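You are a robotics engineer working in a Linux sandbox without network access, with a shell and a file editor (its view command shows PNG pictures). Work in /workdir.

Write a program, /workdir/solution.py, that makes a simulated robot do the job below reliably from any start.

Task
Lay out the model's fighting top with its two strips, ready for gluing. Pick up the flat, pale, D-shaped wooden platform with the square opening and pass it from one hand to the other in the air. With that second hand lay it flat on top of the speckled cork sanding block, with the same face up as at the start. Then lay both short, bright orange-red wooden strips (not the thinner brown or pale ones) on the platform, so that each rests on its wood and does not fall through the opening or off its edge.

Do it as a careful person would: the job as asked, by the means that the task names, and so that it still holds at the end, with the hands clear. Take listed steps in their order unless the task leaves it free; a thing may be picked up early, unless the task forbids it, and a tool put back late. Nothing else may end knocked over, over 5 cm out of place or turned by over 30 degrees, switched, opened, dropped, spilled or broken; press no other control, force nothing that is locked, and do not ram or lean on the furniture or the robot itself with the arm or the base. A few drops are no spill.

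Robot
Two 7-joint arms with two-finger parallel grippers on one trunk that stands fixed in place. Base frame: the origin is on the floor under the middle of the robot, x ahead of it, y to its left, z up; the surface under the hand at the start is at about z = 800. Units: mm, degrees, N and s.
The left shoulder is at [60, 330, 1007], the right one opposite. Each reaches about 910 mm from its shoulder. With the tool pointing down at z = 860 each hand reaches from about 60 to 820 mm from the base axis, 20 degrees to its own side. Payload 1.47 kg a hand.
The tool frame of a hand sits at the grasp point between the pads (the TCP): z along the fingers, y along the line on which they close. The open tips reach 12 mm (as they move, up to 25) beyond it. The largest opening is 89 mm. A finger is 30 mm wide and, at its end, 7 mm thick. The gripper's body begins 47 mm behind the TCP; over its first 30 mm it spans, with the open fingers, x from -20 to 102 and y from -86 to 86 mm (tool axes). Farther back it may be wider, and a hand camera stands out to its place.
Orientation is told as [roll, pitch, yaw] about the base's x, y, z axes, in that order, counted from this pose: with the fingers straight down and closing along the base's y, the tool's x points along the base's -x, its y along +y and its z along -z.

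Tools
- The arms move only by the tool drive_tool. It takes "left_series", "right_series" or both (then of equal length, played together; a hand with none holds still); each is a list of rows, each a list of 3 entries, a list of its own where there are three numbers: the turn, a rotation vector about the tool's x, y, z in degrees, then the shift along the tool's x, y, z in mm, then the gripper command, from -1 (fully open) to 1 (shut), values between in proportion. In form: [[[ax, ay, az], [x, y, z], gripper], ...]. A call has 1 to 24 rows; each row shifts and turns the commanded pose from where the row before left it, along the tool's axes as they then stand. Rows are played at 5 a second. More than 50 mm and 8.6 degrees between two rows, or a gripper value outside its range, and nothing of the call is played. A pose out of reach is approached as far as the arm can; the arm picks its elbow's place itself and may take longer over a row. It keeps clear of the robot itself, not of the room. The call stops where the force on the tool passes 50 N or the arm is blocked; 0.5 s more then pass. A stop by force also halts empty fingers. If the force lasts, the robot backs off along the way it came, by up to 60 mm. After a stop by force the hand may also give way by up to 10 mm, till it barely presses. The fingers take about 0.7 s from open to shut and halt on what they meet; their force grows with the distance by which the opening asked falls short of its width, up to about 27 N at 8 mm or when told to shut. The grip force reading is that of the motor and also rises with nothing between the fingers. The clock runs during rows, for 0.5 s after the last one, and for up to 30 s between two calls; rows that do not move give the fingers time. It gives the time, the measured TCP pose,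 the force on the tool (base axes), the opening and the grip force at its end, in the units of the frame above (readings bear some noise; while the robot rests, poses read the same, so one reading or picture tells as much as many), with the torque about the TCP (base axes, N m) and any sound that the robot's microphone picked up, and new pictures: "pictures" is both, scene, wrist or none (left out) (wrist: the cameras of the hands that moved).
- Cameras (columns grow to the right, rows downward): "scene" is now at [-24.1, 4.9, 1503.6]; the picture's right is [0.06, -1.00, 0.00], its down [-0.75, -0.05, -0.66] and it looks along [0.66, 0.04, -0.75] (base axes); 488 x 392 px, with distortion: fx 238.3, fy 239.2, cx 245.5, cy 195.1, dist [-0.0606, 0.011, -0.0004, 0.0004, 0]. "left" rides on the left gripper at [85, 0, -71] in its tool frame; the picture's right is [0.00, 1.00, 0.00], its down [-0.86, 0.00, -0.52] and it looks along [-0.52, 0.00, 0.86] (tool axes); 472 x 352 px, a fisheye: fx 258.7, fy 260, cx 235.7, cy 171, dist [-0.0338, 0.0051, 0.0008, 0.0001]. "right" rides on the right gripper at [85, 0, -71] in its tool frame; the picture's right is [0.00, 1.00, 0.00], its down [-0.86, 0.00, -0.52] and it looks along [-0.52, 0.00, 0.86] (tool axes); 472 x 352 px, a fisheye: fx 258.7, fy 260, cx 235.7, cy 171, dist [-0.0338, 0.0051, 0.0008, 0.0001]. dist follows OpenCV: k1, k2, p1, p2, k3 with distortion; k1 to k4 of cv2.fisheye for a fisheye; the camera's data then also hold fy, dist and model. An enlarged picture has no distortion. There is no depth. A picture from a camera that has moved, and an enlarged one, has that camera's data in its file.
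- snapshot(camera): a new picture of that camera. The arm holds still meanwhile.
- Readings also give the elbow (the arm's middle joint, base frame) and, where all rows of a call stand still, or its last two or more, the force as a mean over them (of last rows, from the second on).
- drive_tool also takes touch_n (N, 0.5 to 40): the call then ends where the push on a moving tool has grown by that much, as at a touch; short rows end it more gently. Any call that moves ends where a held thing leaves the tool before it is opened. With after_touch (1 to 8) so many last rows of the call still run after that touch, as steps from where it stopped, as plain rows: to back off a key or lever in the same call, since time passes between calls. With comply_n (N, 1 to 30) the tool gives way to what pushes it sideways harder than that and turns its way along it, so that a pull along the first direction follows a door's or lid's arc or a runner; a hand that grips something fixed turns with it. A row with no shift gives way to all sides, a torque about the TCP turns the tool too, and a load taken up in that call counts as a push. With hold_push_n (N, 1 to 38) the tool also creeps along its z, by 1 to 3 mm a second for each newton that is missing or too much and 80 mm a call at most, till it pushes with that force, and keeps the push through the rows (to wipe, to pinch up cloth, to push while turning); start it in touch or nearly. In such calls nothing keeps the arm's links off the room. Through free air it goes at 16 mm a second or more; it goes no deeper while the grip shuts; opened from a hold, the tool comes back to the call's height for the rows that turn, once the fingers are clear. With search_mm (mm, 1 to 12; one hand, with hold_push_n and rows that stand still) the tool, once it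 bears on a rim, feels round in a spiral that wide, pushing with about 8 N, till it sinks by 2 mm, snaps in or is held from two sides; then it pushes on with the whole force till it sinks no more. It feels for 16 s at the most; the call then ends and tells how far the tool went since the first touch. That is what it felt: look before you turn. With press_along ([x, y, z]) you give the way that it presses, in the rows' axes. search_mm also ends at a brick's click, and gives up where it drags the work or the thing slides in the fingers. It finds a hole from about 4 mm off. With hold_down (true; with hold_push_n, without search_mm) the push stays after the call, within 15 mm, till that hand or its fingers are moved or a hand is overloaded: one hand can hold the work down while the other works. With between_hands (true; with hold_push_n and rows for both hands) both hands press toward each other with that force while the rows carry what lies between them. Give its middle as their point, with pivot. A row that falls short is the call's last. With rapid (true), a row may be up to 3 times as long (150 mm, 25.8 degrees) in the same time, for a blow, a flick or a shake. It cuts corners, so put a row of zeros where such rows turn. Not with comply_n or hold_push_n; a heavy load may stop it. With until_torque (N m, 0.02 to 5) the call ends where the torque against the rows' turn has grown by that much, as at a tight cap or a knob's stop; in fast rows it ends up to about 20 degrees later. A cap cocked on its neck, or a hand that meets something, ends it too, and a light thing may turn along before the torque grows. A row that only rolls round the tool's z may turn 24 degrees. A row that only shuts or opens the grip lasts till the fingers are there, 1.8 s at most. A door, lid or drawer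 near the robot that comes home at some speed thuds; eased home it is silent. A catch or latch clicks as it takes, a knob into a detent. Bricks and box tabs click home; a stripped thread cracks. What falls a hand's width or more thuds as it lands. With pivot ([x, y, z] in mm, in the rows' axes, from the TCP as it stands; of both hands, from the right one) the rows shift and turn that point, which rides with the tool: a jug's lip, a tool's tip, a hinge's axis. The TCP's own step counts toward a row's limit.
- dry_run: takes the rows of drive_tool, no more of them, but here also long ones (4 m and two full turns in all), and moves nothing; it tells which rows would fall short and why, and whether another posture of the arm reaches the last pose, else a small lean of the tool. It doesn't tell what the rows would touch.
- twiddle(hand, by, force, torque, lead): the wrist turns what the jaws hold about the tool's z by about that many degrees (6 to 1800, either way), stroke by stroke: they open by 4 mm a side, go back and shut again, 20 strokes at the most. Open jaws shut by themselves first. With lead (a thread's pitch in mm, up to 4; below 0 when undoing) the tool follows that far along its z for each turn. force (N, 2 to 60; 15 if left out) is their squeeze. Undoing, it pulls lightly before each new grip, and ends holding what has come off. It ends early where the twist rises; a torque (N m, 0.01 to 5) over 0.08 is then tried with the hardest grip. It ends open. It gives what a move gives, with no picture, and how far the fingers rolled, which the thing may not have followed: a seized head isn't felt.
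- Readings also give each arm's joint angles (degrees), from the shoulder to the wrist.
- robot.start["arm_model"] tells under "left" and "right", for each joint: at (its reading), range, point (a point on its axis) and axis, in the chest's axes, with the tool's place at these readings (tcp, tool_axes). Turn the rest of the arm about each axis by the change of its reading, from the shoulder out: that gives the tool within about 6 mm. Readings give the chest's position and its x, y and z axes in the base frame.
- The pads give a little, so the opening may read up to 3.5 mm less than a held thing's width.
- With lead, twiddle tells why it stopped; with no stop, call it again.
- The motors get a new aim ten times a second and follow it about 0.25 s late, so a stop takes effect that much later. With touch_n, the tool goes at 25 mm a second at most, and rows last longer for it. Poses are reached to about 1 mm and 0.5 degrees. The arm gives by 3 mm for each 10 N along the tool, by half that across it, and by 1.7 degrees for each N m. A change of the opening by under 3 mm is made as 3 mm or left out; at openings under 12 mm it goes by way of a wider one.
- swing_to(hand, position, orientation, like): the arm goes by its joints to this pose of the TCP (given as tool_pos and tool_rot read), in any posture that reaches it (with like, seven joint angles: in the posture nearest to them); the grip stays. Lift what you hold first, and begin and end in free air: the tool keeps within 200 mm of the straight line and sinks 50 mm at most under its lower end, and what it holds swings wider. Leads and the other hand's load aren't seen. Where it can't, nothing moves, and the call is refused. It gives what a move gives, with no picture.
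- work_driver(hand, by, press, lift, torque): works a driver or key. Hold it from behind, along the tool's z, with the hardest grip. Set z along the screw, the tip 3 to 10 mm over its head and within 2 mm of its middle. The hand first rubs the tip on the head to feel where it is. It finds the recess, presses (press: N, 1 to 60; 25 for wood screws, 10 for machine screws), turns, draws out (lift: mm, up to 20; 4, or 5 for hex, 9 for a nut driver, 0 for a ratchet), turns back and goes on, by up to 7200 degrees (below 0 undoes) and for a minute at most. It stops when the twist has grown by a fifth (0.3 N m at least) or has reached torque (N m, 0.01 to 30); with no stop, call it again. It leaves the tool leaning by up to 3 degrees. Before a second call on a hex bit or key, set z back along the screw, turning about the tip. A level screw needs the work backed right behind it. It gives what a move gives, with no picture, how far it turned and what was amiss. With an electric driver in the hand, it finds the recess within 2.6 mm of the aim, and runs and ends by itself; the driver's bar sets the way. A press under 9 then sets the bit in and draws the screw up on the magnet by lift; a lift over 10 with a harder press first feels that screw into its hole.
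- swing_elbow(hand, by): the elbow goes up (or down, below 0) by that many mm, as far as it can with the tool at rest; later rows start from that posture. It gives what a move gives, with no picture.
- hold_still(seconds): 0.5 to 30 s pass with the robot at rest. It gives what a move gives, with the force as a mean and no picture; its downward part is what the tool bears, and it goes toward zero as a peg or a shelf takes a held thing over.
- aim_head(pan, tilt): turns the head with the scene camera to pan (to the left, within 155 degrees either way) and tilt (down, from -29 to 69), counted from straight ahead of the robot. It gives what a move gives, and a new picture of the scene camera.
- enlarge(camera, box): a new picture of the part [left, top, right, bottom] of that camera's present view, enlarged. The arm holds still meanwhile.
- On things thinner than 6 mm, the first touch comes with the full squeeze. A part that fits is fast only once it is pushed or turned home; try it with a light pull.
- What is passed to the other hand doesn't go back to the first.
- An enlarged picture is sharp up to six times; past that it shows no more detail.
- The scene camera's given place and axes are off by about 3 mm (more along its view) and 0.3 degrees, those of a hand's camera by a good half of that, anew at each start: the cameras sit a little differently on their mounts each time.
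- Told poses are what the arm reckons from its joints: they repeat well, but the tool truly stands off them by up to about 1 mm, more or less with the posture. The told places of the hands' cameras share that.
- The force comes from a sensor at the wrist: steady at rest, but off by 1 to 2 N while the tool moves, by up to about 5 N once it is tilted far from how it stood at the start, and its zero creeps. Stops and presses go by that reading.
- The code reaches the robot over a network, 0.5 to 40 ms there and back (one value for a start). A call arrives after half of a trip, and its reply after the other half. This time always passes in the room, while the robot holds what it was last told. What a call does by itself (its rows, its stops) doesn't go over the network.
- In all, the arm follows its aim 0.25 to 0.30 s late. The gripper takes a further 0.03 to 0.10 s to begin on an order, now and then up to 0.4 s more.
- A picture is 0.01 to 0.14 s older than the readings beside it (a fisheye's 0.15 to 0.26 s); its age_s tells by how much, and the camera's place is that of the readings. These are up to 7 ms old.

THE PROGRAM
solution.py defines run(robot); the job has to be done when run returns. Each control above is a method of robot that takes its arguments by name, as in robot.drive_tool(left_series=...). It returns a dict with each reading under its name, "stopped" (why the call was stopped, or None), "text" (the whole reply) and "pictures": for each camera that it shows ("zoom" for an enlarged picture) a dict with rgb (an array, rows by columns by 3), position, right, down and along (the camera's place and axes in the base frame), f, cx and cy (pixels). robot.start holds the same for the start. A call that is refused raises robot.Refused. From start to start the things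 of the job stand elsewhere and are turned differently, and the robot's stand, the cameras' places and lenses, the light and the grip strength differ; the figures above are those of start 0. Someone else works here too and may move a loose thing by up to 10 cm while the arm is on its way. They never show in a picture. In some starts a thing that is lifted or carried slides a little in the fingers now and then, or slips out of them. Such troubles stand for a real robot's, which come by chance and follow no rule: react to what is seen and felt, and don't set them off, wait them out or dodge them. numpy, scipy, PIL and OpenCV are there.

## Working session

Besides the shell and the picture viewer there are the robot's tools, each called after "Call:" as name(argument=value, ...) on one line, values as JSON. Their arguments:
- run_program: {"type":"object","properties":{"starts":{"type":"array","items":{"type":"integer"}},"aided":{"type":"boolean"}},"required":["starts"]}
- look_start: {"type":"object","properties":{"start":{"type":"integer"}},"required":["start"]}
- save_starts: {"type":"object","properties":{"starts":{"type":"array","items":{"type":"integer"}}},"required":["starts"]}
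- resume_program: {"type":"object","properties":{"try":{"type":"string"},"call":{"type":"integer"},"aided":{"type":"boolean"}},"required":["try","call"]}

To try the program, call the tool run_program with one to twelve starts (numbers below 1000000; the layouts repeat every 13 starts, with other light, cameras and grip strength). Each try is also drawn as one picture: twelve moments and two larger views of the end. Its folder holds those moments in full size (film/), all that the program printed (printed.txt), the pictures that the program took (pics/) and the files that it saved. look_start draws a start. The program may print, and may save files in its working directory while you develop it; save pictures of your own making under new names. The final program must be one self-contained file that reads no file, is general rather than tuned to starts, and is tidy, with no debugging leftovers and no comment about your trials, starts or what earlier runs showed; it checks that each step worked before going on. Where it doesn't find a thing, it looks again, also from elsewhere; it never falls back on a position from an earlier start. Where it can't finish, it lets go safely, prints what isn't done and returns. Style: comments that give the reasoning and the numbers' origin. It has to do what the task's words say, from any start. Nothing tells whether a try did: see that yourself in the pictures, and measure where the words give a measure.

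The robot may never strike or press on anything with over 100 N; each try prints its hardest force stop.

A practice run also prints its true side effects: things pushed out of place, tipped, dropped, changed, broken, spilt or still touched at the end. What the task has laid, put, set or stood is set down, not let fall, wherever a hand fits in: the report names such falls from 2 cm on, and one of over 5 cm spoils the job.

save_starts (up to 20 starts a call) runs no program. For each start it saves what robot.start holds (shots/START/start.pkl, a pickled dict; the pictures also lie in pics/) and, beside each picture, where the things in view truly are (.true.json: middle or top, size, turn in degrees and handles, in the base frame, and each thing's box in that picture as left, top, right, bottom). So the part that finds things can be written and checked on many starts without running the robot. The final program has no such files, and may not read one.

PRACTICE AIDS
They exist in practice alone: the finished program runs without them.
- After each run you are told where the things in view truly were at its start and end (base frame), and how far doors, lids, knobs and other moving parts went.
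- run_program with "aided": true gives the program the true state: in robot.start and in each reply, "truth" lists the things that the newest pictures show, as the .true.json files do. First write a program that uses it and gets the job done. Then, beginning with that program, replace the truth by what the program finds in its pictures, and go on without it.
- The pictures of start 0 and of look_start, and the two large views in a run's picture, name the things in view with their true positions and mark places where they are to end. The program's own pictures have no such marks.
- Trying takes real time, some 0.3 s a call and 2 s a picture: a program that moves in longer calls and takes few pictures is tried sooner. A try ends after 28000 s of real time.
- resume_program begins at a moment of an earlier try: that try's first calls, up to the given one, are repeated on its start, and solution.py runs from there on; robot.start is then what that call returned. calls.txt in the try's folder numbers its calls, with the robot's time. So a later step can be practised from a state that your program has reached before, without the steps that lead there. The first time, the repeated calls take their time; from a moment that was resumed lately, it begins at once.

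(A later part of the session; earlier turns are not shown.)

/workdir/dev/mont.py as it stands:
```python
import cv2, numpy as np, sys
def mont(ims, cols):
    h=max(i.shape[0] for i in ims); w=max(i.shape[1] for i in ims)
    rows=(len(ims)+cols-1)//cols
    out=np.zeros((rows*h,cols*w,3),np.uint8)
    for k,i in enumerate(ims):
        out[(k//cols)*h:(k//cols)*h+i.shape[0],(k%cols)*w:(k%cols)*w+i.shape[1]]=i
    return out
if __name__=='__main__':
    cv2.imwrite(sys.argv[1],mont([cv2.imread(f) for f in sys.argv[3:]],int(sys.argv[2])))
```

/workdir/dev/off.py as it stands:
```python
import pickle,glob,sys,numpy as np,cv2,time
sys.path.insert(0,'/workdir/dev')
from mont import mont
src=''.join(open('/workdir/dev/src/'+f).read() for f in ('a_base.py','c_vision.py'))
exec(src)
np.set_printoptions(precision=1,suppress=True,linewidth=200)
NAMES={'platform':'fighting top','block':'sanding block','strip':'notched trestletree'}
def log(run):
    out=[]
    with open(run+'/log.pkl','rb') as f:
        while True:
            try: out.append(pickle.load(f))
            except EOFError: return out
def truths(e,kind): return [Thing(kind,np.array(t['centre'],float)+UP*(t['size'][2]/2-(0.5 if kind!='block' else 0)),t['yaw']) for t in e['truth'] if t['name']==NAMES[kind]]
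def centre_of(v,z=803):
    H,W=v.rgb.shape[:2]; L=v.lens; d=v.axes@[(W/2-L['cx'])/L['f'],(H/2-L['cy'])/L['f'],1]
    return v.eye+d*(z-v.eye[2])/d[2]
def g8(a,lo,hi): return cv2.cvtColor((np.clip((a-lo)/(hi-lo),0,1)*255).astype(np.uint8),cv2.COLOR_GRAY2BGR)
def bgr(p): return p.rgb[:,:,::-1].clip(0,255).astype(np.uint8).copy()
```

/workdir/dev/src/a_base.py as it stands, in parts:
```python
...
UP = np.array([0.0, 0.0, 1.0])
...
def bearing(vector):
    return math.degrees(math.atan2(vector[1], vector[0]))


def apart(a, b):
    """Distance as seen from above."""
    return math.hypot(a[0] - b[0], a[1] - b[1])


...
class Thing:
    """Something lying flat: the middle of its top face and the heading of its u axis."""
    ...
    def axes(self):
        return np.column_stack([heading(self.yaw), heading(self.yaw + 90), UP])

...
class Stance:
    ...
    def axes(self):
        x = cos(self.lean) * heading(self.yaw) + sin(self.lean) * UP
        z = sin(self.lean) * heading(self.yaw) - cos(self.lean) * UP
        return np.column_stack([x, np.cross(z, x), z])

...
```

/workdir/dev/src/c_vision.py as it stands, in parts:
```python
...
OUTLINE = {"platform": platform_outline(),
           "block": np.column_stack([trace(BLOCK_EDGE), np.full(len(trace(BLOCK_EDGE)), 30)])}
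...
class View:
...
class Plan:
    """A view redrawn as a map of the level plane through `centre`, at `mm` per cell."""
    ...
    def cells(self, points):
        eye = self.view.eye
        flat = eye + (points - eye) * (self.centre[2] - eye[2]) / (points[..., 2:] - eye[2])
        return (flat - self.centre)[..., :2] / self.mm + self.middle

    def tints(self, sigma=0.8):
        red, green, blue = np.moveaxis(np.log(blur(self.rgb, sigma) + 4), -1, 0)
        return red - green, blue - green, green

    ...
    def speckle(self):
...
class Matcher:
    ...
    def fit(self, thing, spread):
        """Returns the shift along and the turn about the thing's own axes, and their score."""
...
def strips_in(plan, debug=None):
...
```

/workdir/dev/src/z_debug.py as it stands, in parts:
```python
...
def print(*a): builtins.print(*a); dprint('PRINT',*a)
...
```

```bash
cd /workdir; PYTHONPATH=dev:$PYTHONPATH python3 /tmp/t.py
```

```text
start1 4 | p 0.38 0.35 1.0 | p 0.37 0.40 0.8 | b 0.39 0.56 1.0 TRUE 6 1 | b 0.33 0.25 1.0  2.7s
       7 [543.3 -50.4 803. ] [53.8  5.3] 0.68 [171.1  84.4  56.7]
start1 5 | p 0.75 0.78 1.0 TRUE 6 -0 | p 0.43 0.42 1.0 | b 0.38 0.32 1.0 | b 0.34 0.33 1.0  2.7s
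       6 [ 776.5 -157.7  803. ] [50.7  4.7] 0.65 [185.5  95.8  69.1]
       7 [542.8 -50.8 803. ] [54.   5.3] 0.69 [187.8  91.9  62.4]
start1 6 | p 0.41 0.42 1.0 | p 0.34 0.34 1.0 | b 0.35 0.54 0.7 | b 0.33 0.24 1.0  2.7s
start1 7 | p 0.40 0.25 1.0 | p 0.37 0.39 1.0 | b 0.37 0.35 1.0 | b 0.35 0.33 1.0  2.7s
       6 [ 776.6 -157.8  803. ] [52.1  4.8] 0.65 [172.4  88.2  63.2]
start1 8 | p 0.32 0.36 0.9 | p 0.31 0.30 1.0 | b 0.36 0.28 1.0 | b 0.33 0.31 1.0  2.7s
start1 9 | p 0.45 0.41 1.0 | p 0.42 0.35 1.0 | b 0.44 0.26 1.0 | b 0.38 0.34 0.8  2.8s
start12 4 | p 0.27 0.27 1.0 | p 0.25 0.24 1.0 | b 0.42 0.38 1.0 | b 0.40 0.54 1.0 TRUE 0 1  2.7s
start12 5 | p 0.78 0.79 1.0 TRUE 4 -0 | p 0.41 0.44 0.8 | b 0.42 0.25 1.0 | b 0.40 0.66 0.7 TRUE 2 2  2.7s
       4 [720.  501.6 803. ] [53.6  4.7] 0.68 [182.6  91.8  65.7]
       167 [750.2 663.9 803. ] [26.2  5.2] 0.83 [42.6 17.6  7.6]
start12 6 | p 0.25 0.25 1.0 | p 0.24 0.23 1.0 | b 0.30 0.29 1.0 | b 0.27 0.11 0.6  2.6s
start12 7 | p 0.36 0.29 1.0 | p 0.35 0.33 0.9 | b 0.35 0.24 1.0 | b 0.34 0.33 1.0  2.7s
       5 [720.2 501.9 803. ] [52.9  4.9] 0.67 [166.9  83.8  59.9]
start12 8 | p 0.30 0.26 1.0 | p 0.25 0.22 1.0 | b 0.36 0.33 1.0 | b 0.34 0.25 1.0  2.7s
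start12 9 | p 0.71 0.80 0.9 TRUE 3 -1 | p 0.48 0.43 1.0 | b 0.45 0.24 1.0 | b 0.38 0.46 0.6  3.1s
start4 4 | p 0.28 0.34 0.8 | p 0.25 0.24 1.0 | b 0.42 0.74 1.0 TRUE 2 0 | b 0.34 0.31 1.0  2.8s
start4 5 | p 0.75 0.77 1.0 TRUE 8 -1 | p 0.42 0.35 1.0 | b 0.38 0.32 1.0 | b 0.30 0.32 1.0  2.4s
       8 [ 894.6 -169.6  803. ] [50.4  4.9] 0.61 [176.3  94.4  68.1]
start4 6 | p 0.32 0.31 1.0 | p 0.28 0.29 1.0 | b 0.33 0.21 1.0 | b 0.32 0.23 1.0  2.5s
       5 [589.6 404.6 803. ] [53.9  5.1] 0.69 [163.6  80.5  50.7]
start4 7 | p 0.37 0.41 1.0 | p 0.36 0.41 1.0 | b 0.32 0.09 1.0 | b 0.31 0.28 1.0  2.4s
       9 [ 894.7 -170.2  803. ] [51.6  4.9] 0.62 [174.2  92.9  66.7]
start4 8 | p 0.32 0.26 1.0 | p 0.24 0.22 0.9 | b 0.41 0.36 0.9 | b 0.36 0.30 1.0  2.4s
start4 9 | p 0.42 0.40 1.0 | p 0.42 0.40 1.0 | b 0.38 0.79 0.5 | b 0.35 0.46 1.0  2.6s
       4 [589.1 404.4 803. ] [54.5  5.3] 0.71 [166.3  80.   50.3]
start9 4 | p 0.24 0.20 1.0 | p 0.23 0.23 1.0 | b 0.43 0.62 1.0 TRUE 11 0 | b 0.35 0.32 1.0 TRUE 23 -89  2.6s
start9 5 | p 0.73 0.73 1.0 TRUE 20 -0 | p 0.45 0.39 1.0 | b 0.37 0.33 1.0 | b 0.30 0.28 0.9  2.6s
start9 6 | p 0.21 0.20 1.0 | p 0.20 0.21 1.0 | b 0.21 0.21 1.0 | b 0.21 0.03 0.5  2.7s
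start9 7 | p 0.40 0.39 1.0 | p 0.35 0.25 1.0 | b 0.33 0.15 1.0 | b 0.32 0.34 1.0  2.6s
       21 [803.  507.1 803. ] [54.7  5. ] 0.69 [164.2  80.9  55.5]
start9 8 | p 0.27 0.25 1.0 | p 0.27 0.25 1.0 | b 0.38 0.29 1.0 | b 0.34 0.43 0.7  2.6s
start9 9 | p 0.46 0.42 1.0 | p 0.44 0.39 1.0 | b 0.32 0.53 0.6 | b 0.30 0.26 1.0  2.7s
```

View /tmp/m.png

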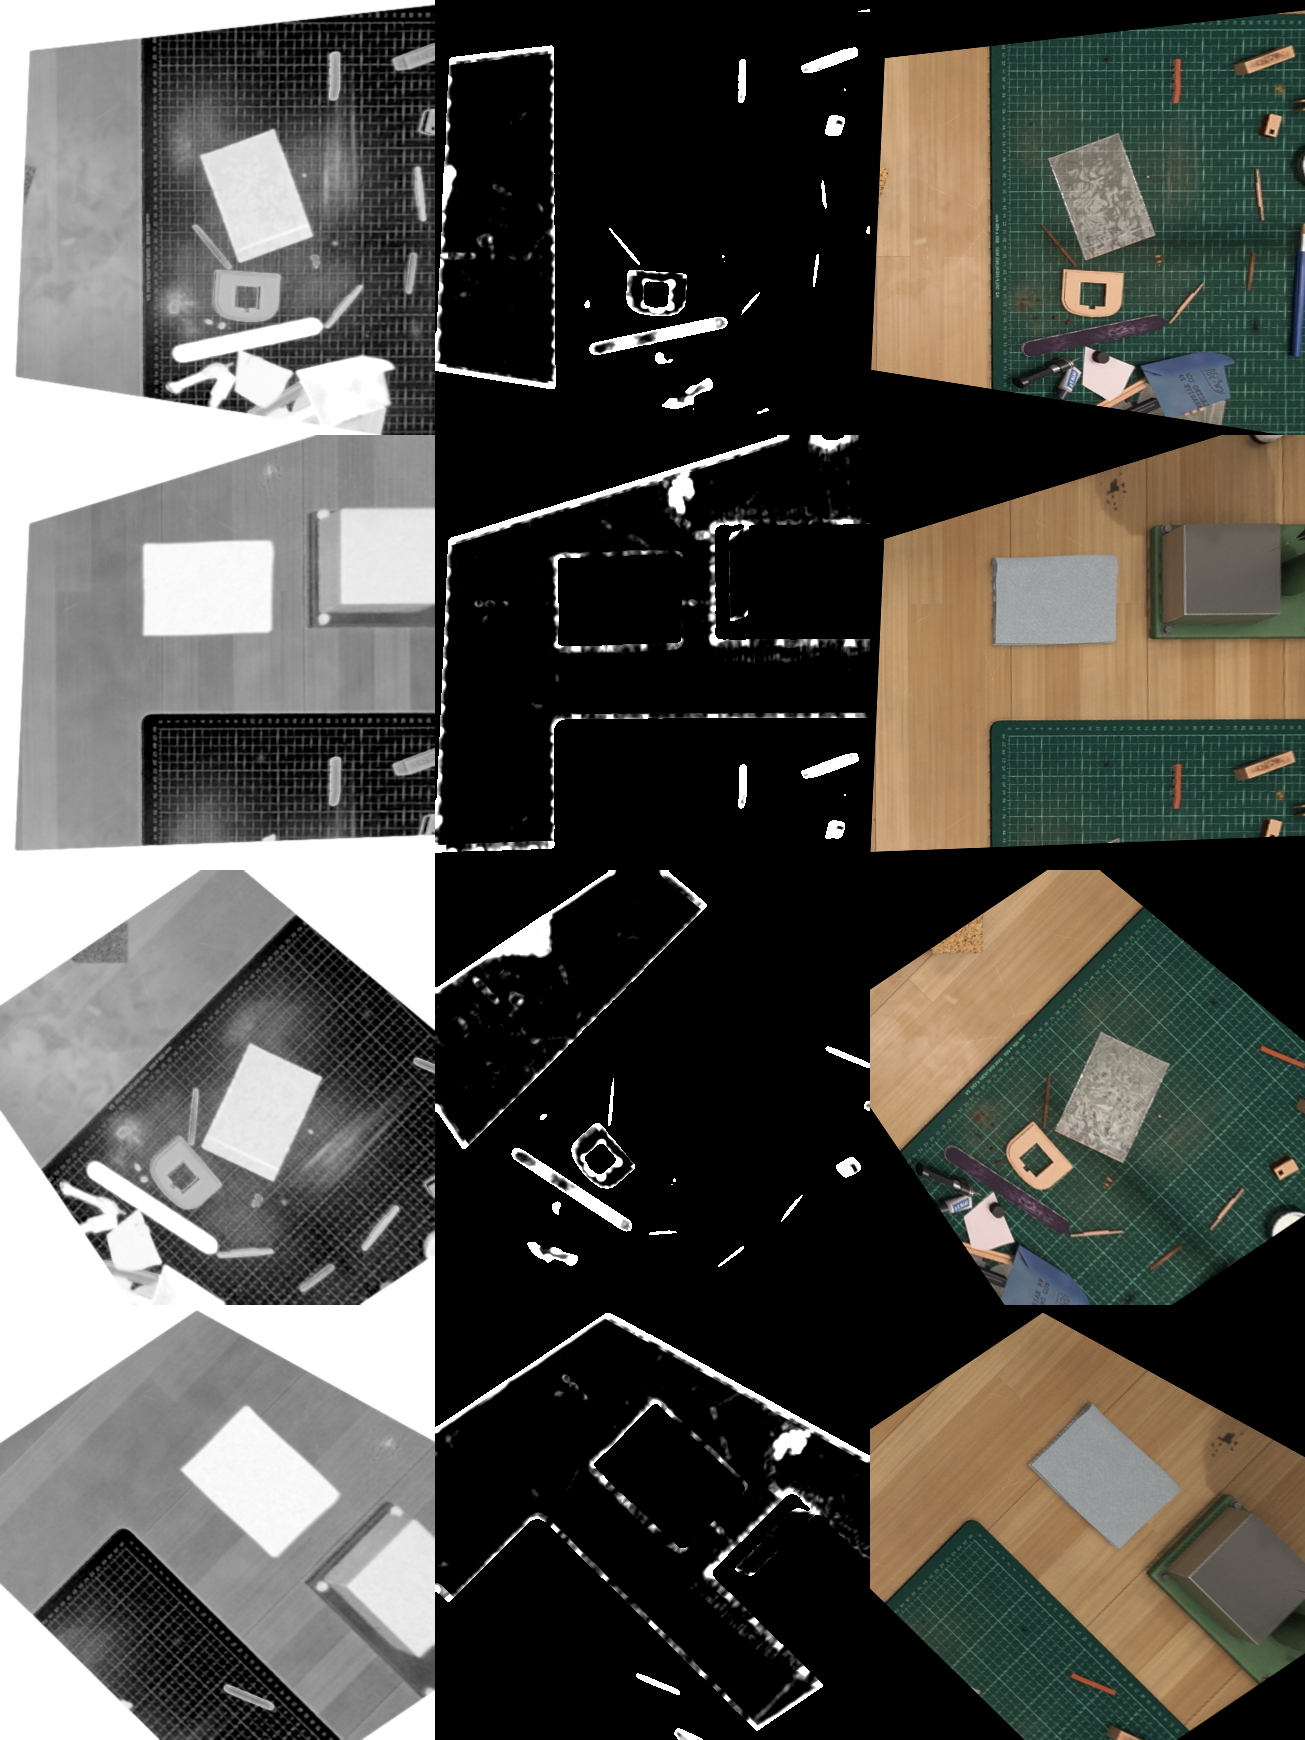

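```bash
cd /workdir; cat > /tmp/t2.py <<'E'
from off import *
ims=[]
for run in sorted(glob.glob('runs/014*')):
    for e in log(run):
        if e['name']=='enlarge':
            T=truths(e,'block')
            if not T: continue
            v=View(e['pic']); 
            p=Plan(v,T[0].point,100,1.0)
            if p.shown[70:130,70:130].mean()<0.6: continue
            if e['args']['camera']!='scene' and e['tag']!='lay_platform': continue
            print(run,e['n'],e['tag'],e['args'])
            r,b,l=p.tints(1.5)
            ims+=[bgr(p),g8(p.speckle(),0,1),g8(b,-.7,-.1)]
cv2.imwrite('/tmp/m.png',mont(ims,6))
E
PYTHONPATH=dev:$PYTHONPATH python3 /tmp/t2.py
```

```text
runs/014_start1 4  {'camera': 'scene', 'box': [174, 163, 305, 275]}
runs/014_start1 42 lay_platform {'camera': 'right', 'box': [141, 88, 337, 264]}
runs/014_start1 44 lay_platform {'camera': 'right', 'box': [146, 120, 331, 294]}
runs/014_start1 53 lay_platform {'camera': 'right', 'box': [164, 160, 313, 303]}
runs/014_start12 4  {'camera': 'scene', 'box': [216, 216, 366, 353]}
runs/014_start12 5  {'camera': 'scene', 'box': [233, 164, 348, 245]}
runs/014_start12 43 lay_platform {'camera': 'right', 'box': [137, 101, 339, 286]}
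runs/014_start12 45 lay_platform {'camera': 'right', 'box': [140, 140, 334, 326]}
runs/014_start12 56 lay_platform {'camera': 'right', 'box': [163, 182, 309, 323]}
runs/014_start4 4  {'camera': 'scene', 'box': [184, 163, 322, 281]}
runs/014_start4 40 lay_platform {'camera': 'right', 'box': [137, 89, 335, 260]}
runs/014_start4 42 lay_platform {'camera': 'right', 'box': [145, 119, 328, 287]}
runs/014_start4 51 lay_platform {'camera': 'right', 'box': [163, 159, 309, 300]}
runs/014_start9 4  {'camera': 'scene', 'box': [227, 172, 379, 305]}
runs/014_start9 41 lay_platform {'camera': 'right', 'box': [136, 86, 335, 265]}
runs/014_start9 43 lay_platform {'camera': 'right', 'box': [142, 118, 328, 293]}
runs/014_start9 54 lay_platform {'camera': 'right', 'box': [159, 158, 310, 303]}
```

View /tmp/m.png

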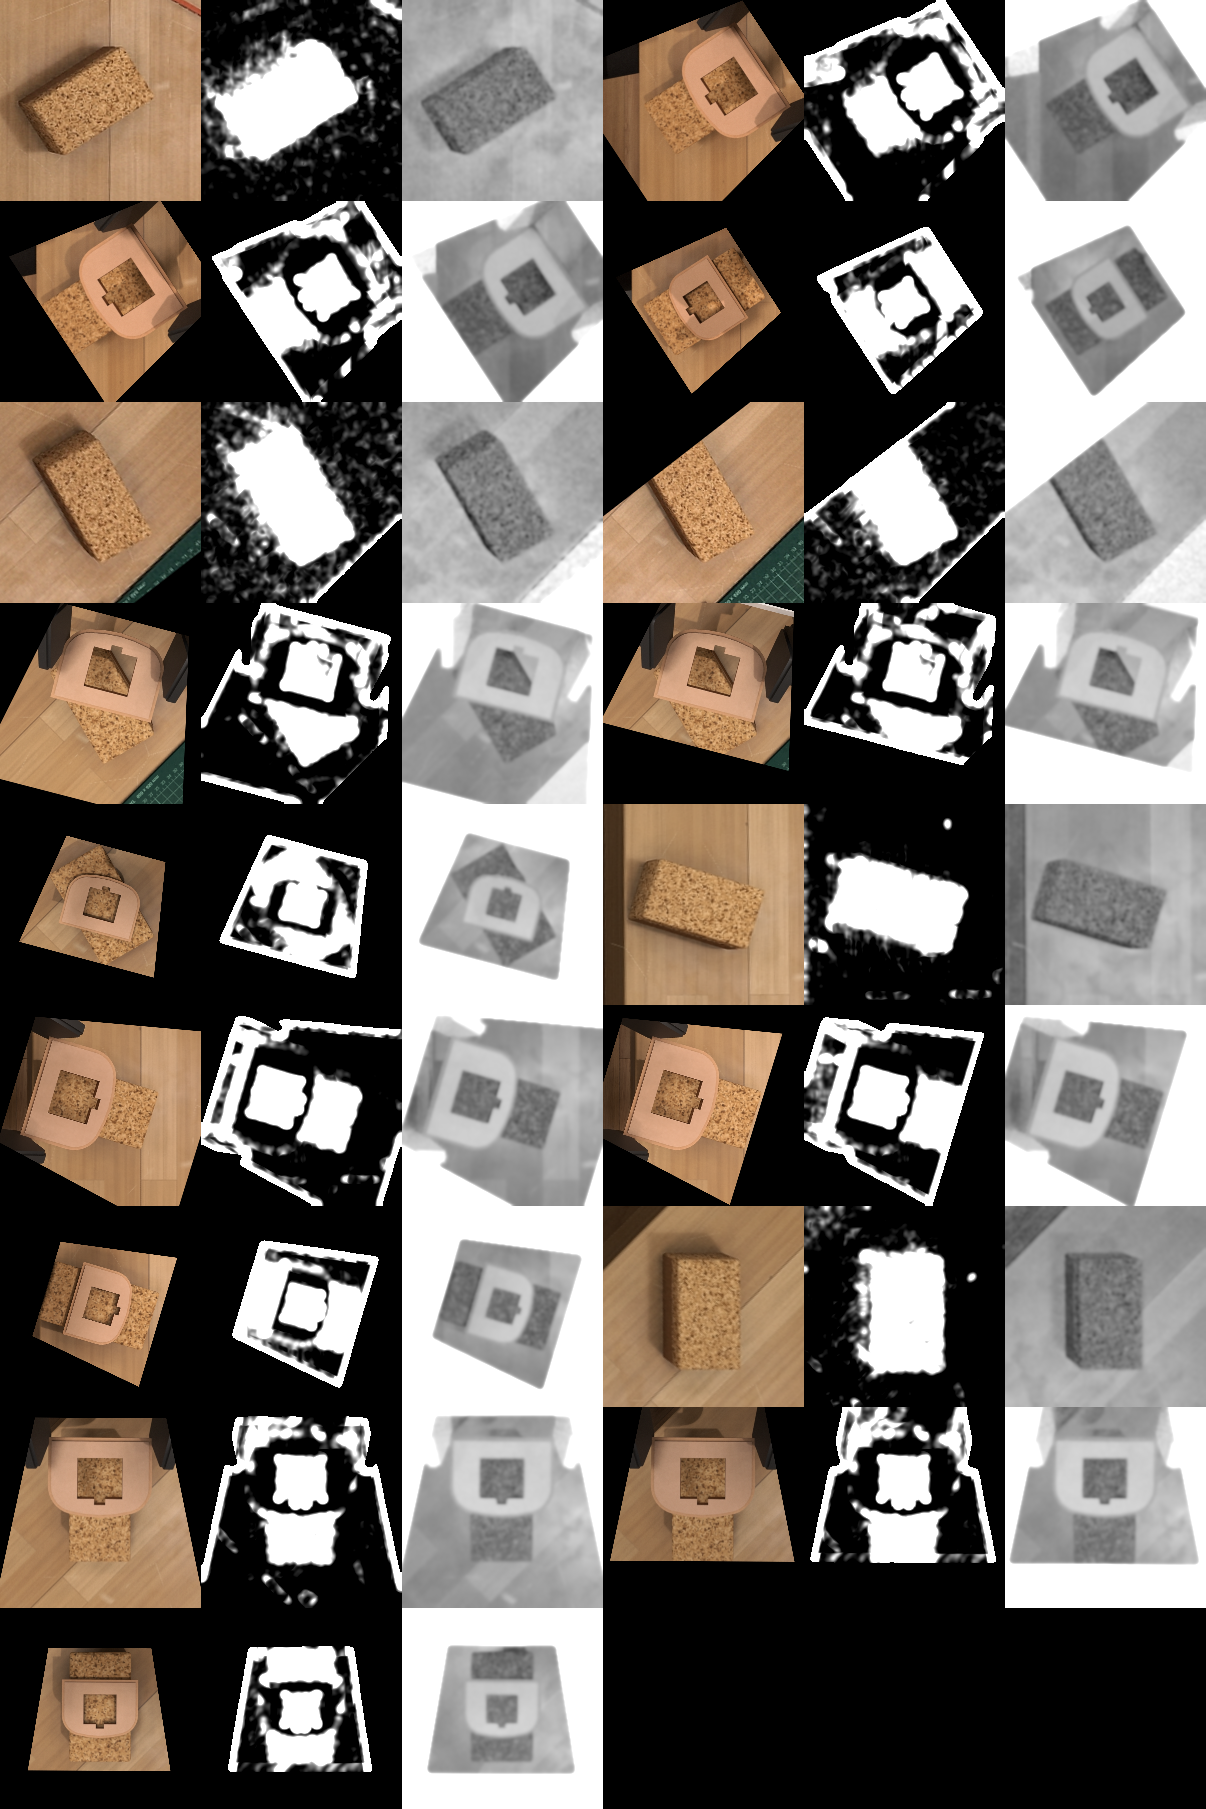

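```bash
cd /workdir; cat > /tmp/t3.py <<'E'
from off import *
for run in sorted(glob.glob('runs/014*')):
    for e in log(run):
        if e['name']=='enlarge' and e['args']['camera']!='scene':
            v=View(e['pic']); cam=e['args']['camera']; tcp=np.array(e['now'][cam+'_tool_pos']); w=e['now'][cam+'_width']
            R=Rotation.from_euler('xyz',e['now'][cam+'_tool_rot'],degrees=True).as_matrix()@np.diag([-1,1,-1]); az=bearing(R[:,1])+90
            H=Thing('',np.zeros(3),az).axes
            line=f"{run[9:]} {e['n']} {e['tag']} {cam} w{w:.0f} "
            for T in truths(e,'platform'):
                if apart(T.point,tcp)>130: continue
                p=Plan(v,T.point,70,0.5); m=Matcher('platform',p)
                held=70<w<78
                ch,s,sh=m.fit(T,[3,3,3,0,4,0] if held else [3,3,0,0,0,3])
                line+=f"| P z{T.point[2]:.0f} d{H.T@T.axes@ch[:3]} r{ch[3:]} s{s:.2f} {sh:.2f}"
                if not held:
                    ch,s,sh=m.fit(T,[3,3,3,0,0,3]); line+=f"  free z d{H.T@T.axes@ch[:3]} s{s:.2f}"
            for T in truths(e,'strip'):
                if apart(T.point,tcp)>90: continue
                d=[];S=strips_in(Plan(v,T.point-UP*1.5,45,0.3),d)
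                for x in d[:2]: line+=f"| S z{T.point[2]:.0f} d{H.T@(x[0]-T.point)} {x[1]:.1f} {x[2]:.1f} r{x[3]:.2f}"
            print(line)
E
PYTHONPATH=dev:$PYTHONPATH python3 /tmp/t3.py
```

```text
start1 15 pick left w89 | P z806 d[ 0.1 -0.4  0. ] r[ 0.   0.  -0.1] s0.84 1.00  free z d[-0.2 -0.4  2.4] s0.90
start1 28 pass_platform left w74 | P z875 d[0.4 0.  2.3] r[0.  0.9 0. ] s0.64 1.00
start1 42 lay_platform right w74 | P z877 d[ 0.3 -1.2  0.6] r[0.  5.6 0. ] s0.58 1.00
start1 44 lay_platform right w74 | P z877 d[ 0.3 -1.2  0.5] r[0.  5.8 0. ] s0.59 1.00
start1 53 lay_platform right w89 | P z833 d[ 0.5 -0.1  0. ] r[ 0.  0. -0.] s0.69 1.00  free z d[ 0.2 -0.1  0.9] s0.69
start1 59 pick left w88 | S z803 d[ 2.1  1.1 -1.5] 53.6 4.8 r0.68
start1 68 lay_strip left w5 | S z858 d[ 1.9  1.6 -1.5] 54.5 4.8 r0.72
start1 72 lay_strip left w5 | P z833 d[0.4 0.1 0. ] r[0.  0.  0.1] s0.64 1.00  free z d[1.2 0.4 2.1] s0.68
start1 81 lay_strip left w88 | P z833 d[0.9 0.1 0. ] r[0.  0.  0.2] s0.58 1.00  free z d[2.4 0.4 2.6] s0.64| S z836 d[ 2.2  0.6 -1.5] 53.9 4.9 r0.70
start1 87 pick right w89 | S z806 d[-1.8 -0.7 -1.5] 53.9 5.6 r0.81
start1 96 lay_strip right w5 | S z860 d[-0.3 -0.8 -1.5] 54.1 4.8 r0.92
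start1 100 lay_strip right w5 | P z833 d[ 0.  -2.3  0. ] r[ 0.   0.  -0.5] s0.58 1.00  free z d[-0.1 -2.4  0.5] s0.59| S z879 d[ 3.5 -2.3 -1.5] 46.7 4.9 r0.99| S z879 d[17.6 34.7 -1.5] 27.2 4.3 r0.84| S z836 d[-0.7 -1.9 -1.5] 55.4 5.6 r0.83
start1 109 lay_strip right w88 | P z833 d[-0.9 -1.6  0. ] r[ 0.   0.  -0.3] s0.74 1.00  free z d[-0.9 -1.8  1. ] s0.74| S z836 d[-1.7 -2.2 -1.5] 54.8 5.7 r0.84| S z836 d[ 5.1 44.4 -1.5] 39.7 5.7 r0.83| S z836 d[ -7.2 -48.6  -1.5] 30.5 5.7 r0.84| S z836 d[-1.  -2.1 -1.5] 54.6 5.7 r0.84
start12 15 pick left w89 | P z806 d[ 0.4 -1.9  0. ] r[ 0.   0.  -0.6] s0.77 1.00  free z d[ 0.1 -1.9  1.3] s0.79
start12 29 pass_platform left w74 | P z876 d[ 1.  -2.1  1.9] r[0.  5.3 0. ] s0.54 1.00
start12 43 lay_platform right w74 | P z880 d[ 2.3 -1.7  0. ] r[ 0.  -0.3  0. ] s0.55 1.00
start12 45 lay_platform right w74 | P z880 d[ 2.3 -1.7 -0. ] r[ 0.  -0.4  0. ] s0.55 1.00
start12 56 lay_platform right w89 | P z833 d[ 0.9 -1.6  0. ] r[ 0.   0.  -0.1] s0.74 1.00  free z d[ 1.1 -1.6 -1.2] s0.75
start12 60 pick right w89 | S z803 d[ 0.9 -0.9 -1.5] 53.3 5.3 r0.78
start12 69 lay_strip right w5 | P z833 d[33.8 43.8  0. ] r[0.  0.  1.7] s0.05 0.12  free z d[ 20.5  37.  -45.6] s0.02| S z858 d[ 1.5 -0.9 -1.5] 52.9 4.9 r0.87
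start12 73 lay_strip right w5 | P z833 d[ 0.7 -1.7  0. ] r[0.  0.  0.5] s0.50 1.00  free z d[ 1.2 -2.  -2.4] s0.52| S z880 d[ 4.  -1.1 -1.5] 49.3 4.9 r0.92
start12 82 lay_strip right w89 | P z833 d[ 0.9 -0.5  0. ] r[0.  0.  0.1] s0.72 1.00  free z d[ 0.8 -0.7 -1.6] s0.74| S z836 d[ 1.5 -1.5 -1.5] 53.8 5.2 r0.79
start12 88 pick left w89 | S z806 d[-0.4 -1.7 -1.5] 53.8 5.2 r0.77
start12 97 lay_strip left w5 | S z861 d[-1.7 -2.  -1.5] 52.7 5.4 r0.82
start12 101 lay_strip left w5 | P z833 d[-1.2 -0.6  0. ] r[ 0.   0.  -0.2] s0.65 1.00  free z d[-1.  -0.7  1. ] s0.65| S z880 d[12.9 -1.3 -1.5] 29.2 4.5 r0.77| S z880 d[34.3 34.  -1.5] 28.9 3.7 r0.75| S z836 d[-0.1 -1.3 -1.5] 54.0 5.2 r0.75
start12 110 lay_strip left w89 | P z833 d[-0.8 -1.3  0. ] r[0.  0.  0.1] s0.60 1.00  free z d[-0.1 -1.5  1.7] s0.61| S z836 d[-0.3 -0.6 -1.5] 54.2 5.3 r0.77| S z836 d[ 0.2 -0.8 -1.5] 54.1 5.2 r0.75
start4 15 pick left w89 | P z806 d[-2.1 -1.2  0. ] r[0.  0.  0.4] s0.65 1.00  free z d[-3.  -2.   4.3] s0.85
start4 28 pass_platform left w73 | P z874 d[-2.5 -1.7  4.1] r[ 0. -0.  0.] s0.56 1.00
start4 40 lay_platform right w74 | P z877 d[-0.6 -0.4  2.2] r[0.  5.4 0. ] s0.68 1.00
start4 42 lay_platform right w74 | P z877 d[-0.7 -0.4  2.3] r[0.  5.2 0. ] s0.67 1.00
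start4 51 lay_platform right w89 | P z833 d[ 0.  -0.6  0. ] r[0.  0.  0.5] s0.69 1.00  free z d[-0.5 -0.6  1.8] s0.72
start4 57 pick left w89 | S z803 d[-1.9 -0.8 -1.5] 55.5 5.3 r0.79
start4 66 lay_strip left w5 | S z857 d[-5.5 -0.5 -1.5] 56.9 6.1 r0.90
start4 70 lay_strip left w5 | P z833 d[-0.9  0.8  0. ] r[0.  0.  1.3] s0.52 1.00  free z d[-0.1 -0.9  5.2] s0.65
start4 79 lay_strip left w89 | P z833 d[-3.  -0.1  0. ] r[0.  0.  0.1] s0.52 1.00  free z d[-0.8 -1.4  6. ] s0.64| S z836 d[-2.1 -1.  -1.5] 56.4 5.3 r0.78
start4 85 pick right w89 | S z806 d[-0.7  0.4 -1.5] 54.0 5.3 r0.76
start4 100 pick right w88 | S z806 d[-0.3  0.4 -1.5] 54.9 5.2 r0.79
start4 104 pick right w88 | S z806 d[-0.5  0.1 -1.5] 54.8 5.2 r0.78
start4 119 pick right w89 | S z806 d[-0.3 -0.  -1.5] 54.8 5.0 r0.78
start4 123 pick right w89 | S z806 d[-0.1  0.1 -1.5] 54.7 5.1 r0.78
start4 132 lay_strip right w5 | S z861 d[-0.5  0.6 -1.5] 55.6 4.8 r0.91
start4 136 lay_strip right w5 | P z833 d[-0.5 -0.7  0. ] r[ 0.   0.  -0.2] s0.55 1.00  free z d[-0.9 -0.3  1.6] s0.56| S z880 d[ 19.4 -34.   -1.5] 35.6 4.1 r0.81| S z880 d[ 4.5  0.6 -1.5] 45.9 4.9 r0.93| S z836 d[-0.4 -0.3 -1.5] 55.5 5.4 r0.81| S z836 d[-15.1  45.3  -1.5] 37.4 6.4 r0.81
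start4 145 lay_strip right w89 | P z833 d[-0.5 -0.8  0. ] r[ 0.   0.  -0.3] s0.75 1.00  free z d[-0.5 -0.6  1.4] s0.77| S z836 d[ 10.9 -46.1  -1.5] 31.6 5.0 r0.81| S z836 d[-0.6  0.1 -1.5] 55.5 5.3 r0.83| S z836 d[-1.1 -0.6 -1.5] 54.8 5.4 r0.82| S z836 d[-11.2  45.6  -1.5] 34.7 5.0 r0.84
start9 15 pick left w89 | P z806 d[-0.3 -2.3  0. ] r[0.  0.  0.1] s0.82 1.00  free z d[-0.6 -2.3  2.3] s0.89
start9 29 pass_platform left w74 | P z874 d[ 0.7 -1.2 -4.7] r[0.  0.8 0. ] s0.46 1.00
start9 41 lay_platform right w74 | P z876 d[-0.6  0.3  3. ] r[0.  4.4 0. ] s0.62 1.00
start9 43 lay_platform right w74 | P z876 d[-0.6  0.4  3.1] r[0.  4.1 0. ] s0.62 1.00
start9 54 lay_platform right w89 | P z833 d[0.2 0.8 0. ] r[0.  0.  0.3] s0.60 1.00  free z d[-0.8  0.5  3. ] s0.67
start9 60 pick left w89 | S z803 d[ 0.6 -0.4 -1.5] 54.1 5.4 r0.78
start9 69 lay_strip left w5 | S z858 d[-0.2 -0.9 -1.5] 54.8 5.1 r0.89
start9 73 lay_strip left w5 | P z833 d[0.6 0.  0. ] r[0.  0.  0.7] s0.57 1.00  free z d[ 0.4 -0.   0.4] s0.57| S z880 d[ 4.1 -0.7 -1.5] 46.4 5.0 r0.89
start9 82 lay_strip left w89 | P z833 d[ 0.2 -0.7  0. ] r[0. 0. 1.] s0.72 1.00  free z d[ 0.2 -0.9  0.9] s0.72| S z836 d[ 0.1 -0.5 -1.5] 54.7 5.3 r0.77
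start9 86 pick left w89 | S z806 d[-0.  -0.7 -1.5] 53.6 5.2 r0.73
start9 95 lay_strip left w5 | S z861 d[-1.8 -1.  -1.5] 53.8 5.1 r0.76
start9 99 lay_strip left w5 | P z833 d[ 0.5 -1.4  0. ] r[0.  0.  0.3] s0.61 1.00  free z d[ 0.5 -1.5  0.3] s0.61| S z881 d[28.7 34.4 -1.5] 32.8 3.8 r0.73| S z881 d[ 6.5 -1.6 -1.5] 41.2 5.1 r0.89| S z836 d[ 0.3 -1.6 -1.5] 54.3 5.1 r0.73
start9 108 lay_strip left w89 | P z833 d[-0.  -1.6  0. ] r[0. 0. 0.] s0.68 1.00  free z d[ 0.1 -1.7  0.6] s0.69| S z836 d[ 0.6 -2.4 -1.5] 54.2 5.1 r0.74| S z836 d[-1.1 43.5 -1.5] 54.5 3.3 r0.73| S z836 d[ 0.2 -1.5 -1.5] 54.1 5.0 r0.73
```

```bash
cd /workdir; cat > /tmp/t3.py <<'E'
from off import *
ims=[]
for run,n in (('1',28),('1',42),('12',29),('9',41)):
    for e in log('runs/014_start'+run):
        if e['n']==n+0 or (e['n']==n and False):
            v=View(e['pic']); T=truths(e,'platform')[0]
            p=Plan(v,T.point,50,0.25); m=Matcher('platform',p)
            im=bgr(p); O=OUTLINE['platform']
            for c in p.cells(T.point+O[:,:2]@T.axes[:,:2].T): cv2.circle(im,tuple(int(round(x)) for x in c),1,(255,0,0),-1)
            r,b,l=p.tints(1.0)
            ims+=[im,g8(m.feature,-.5,-.1),g8(r,0.05,.45)]
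cv2.imwrite('/tmp/m.png',mont(ims,3))
E
PYTHONPATH=dev:$PYTHONPATH python3 /tmp/t3.py
```

```text
(no output)
```

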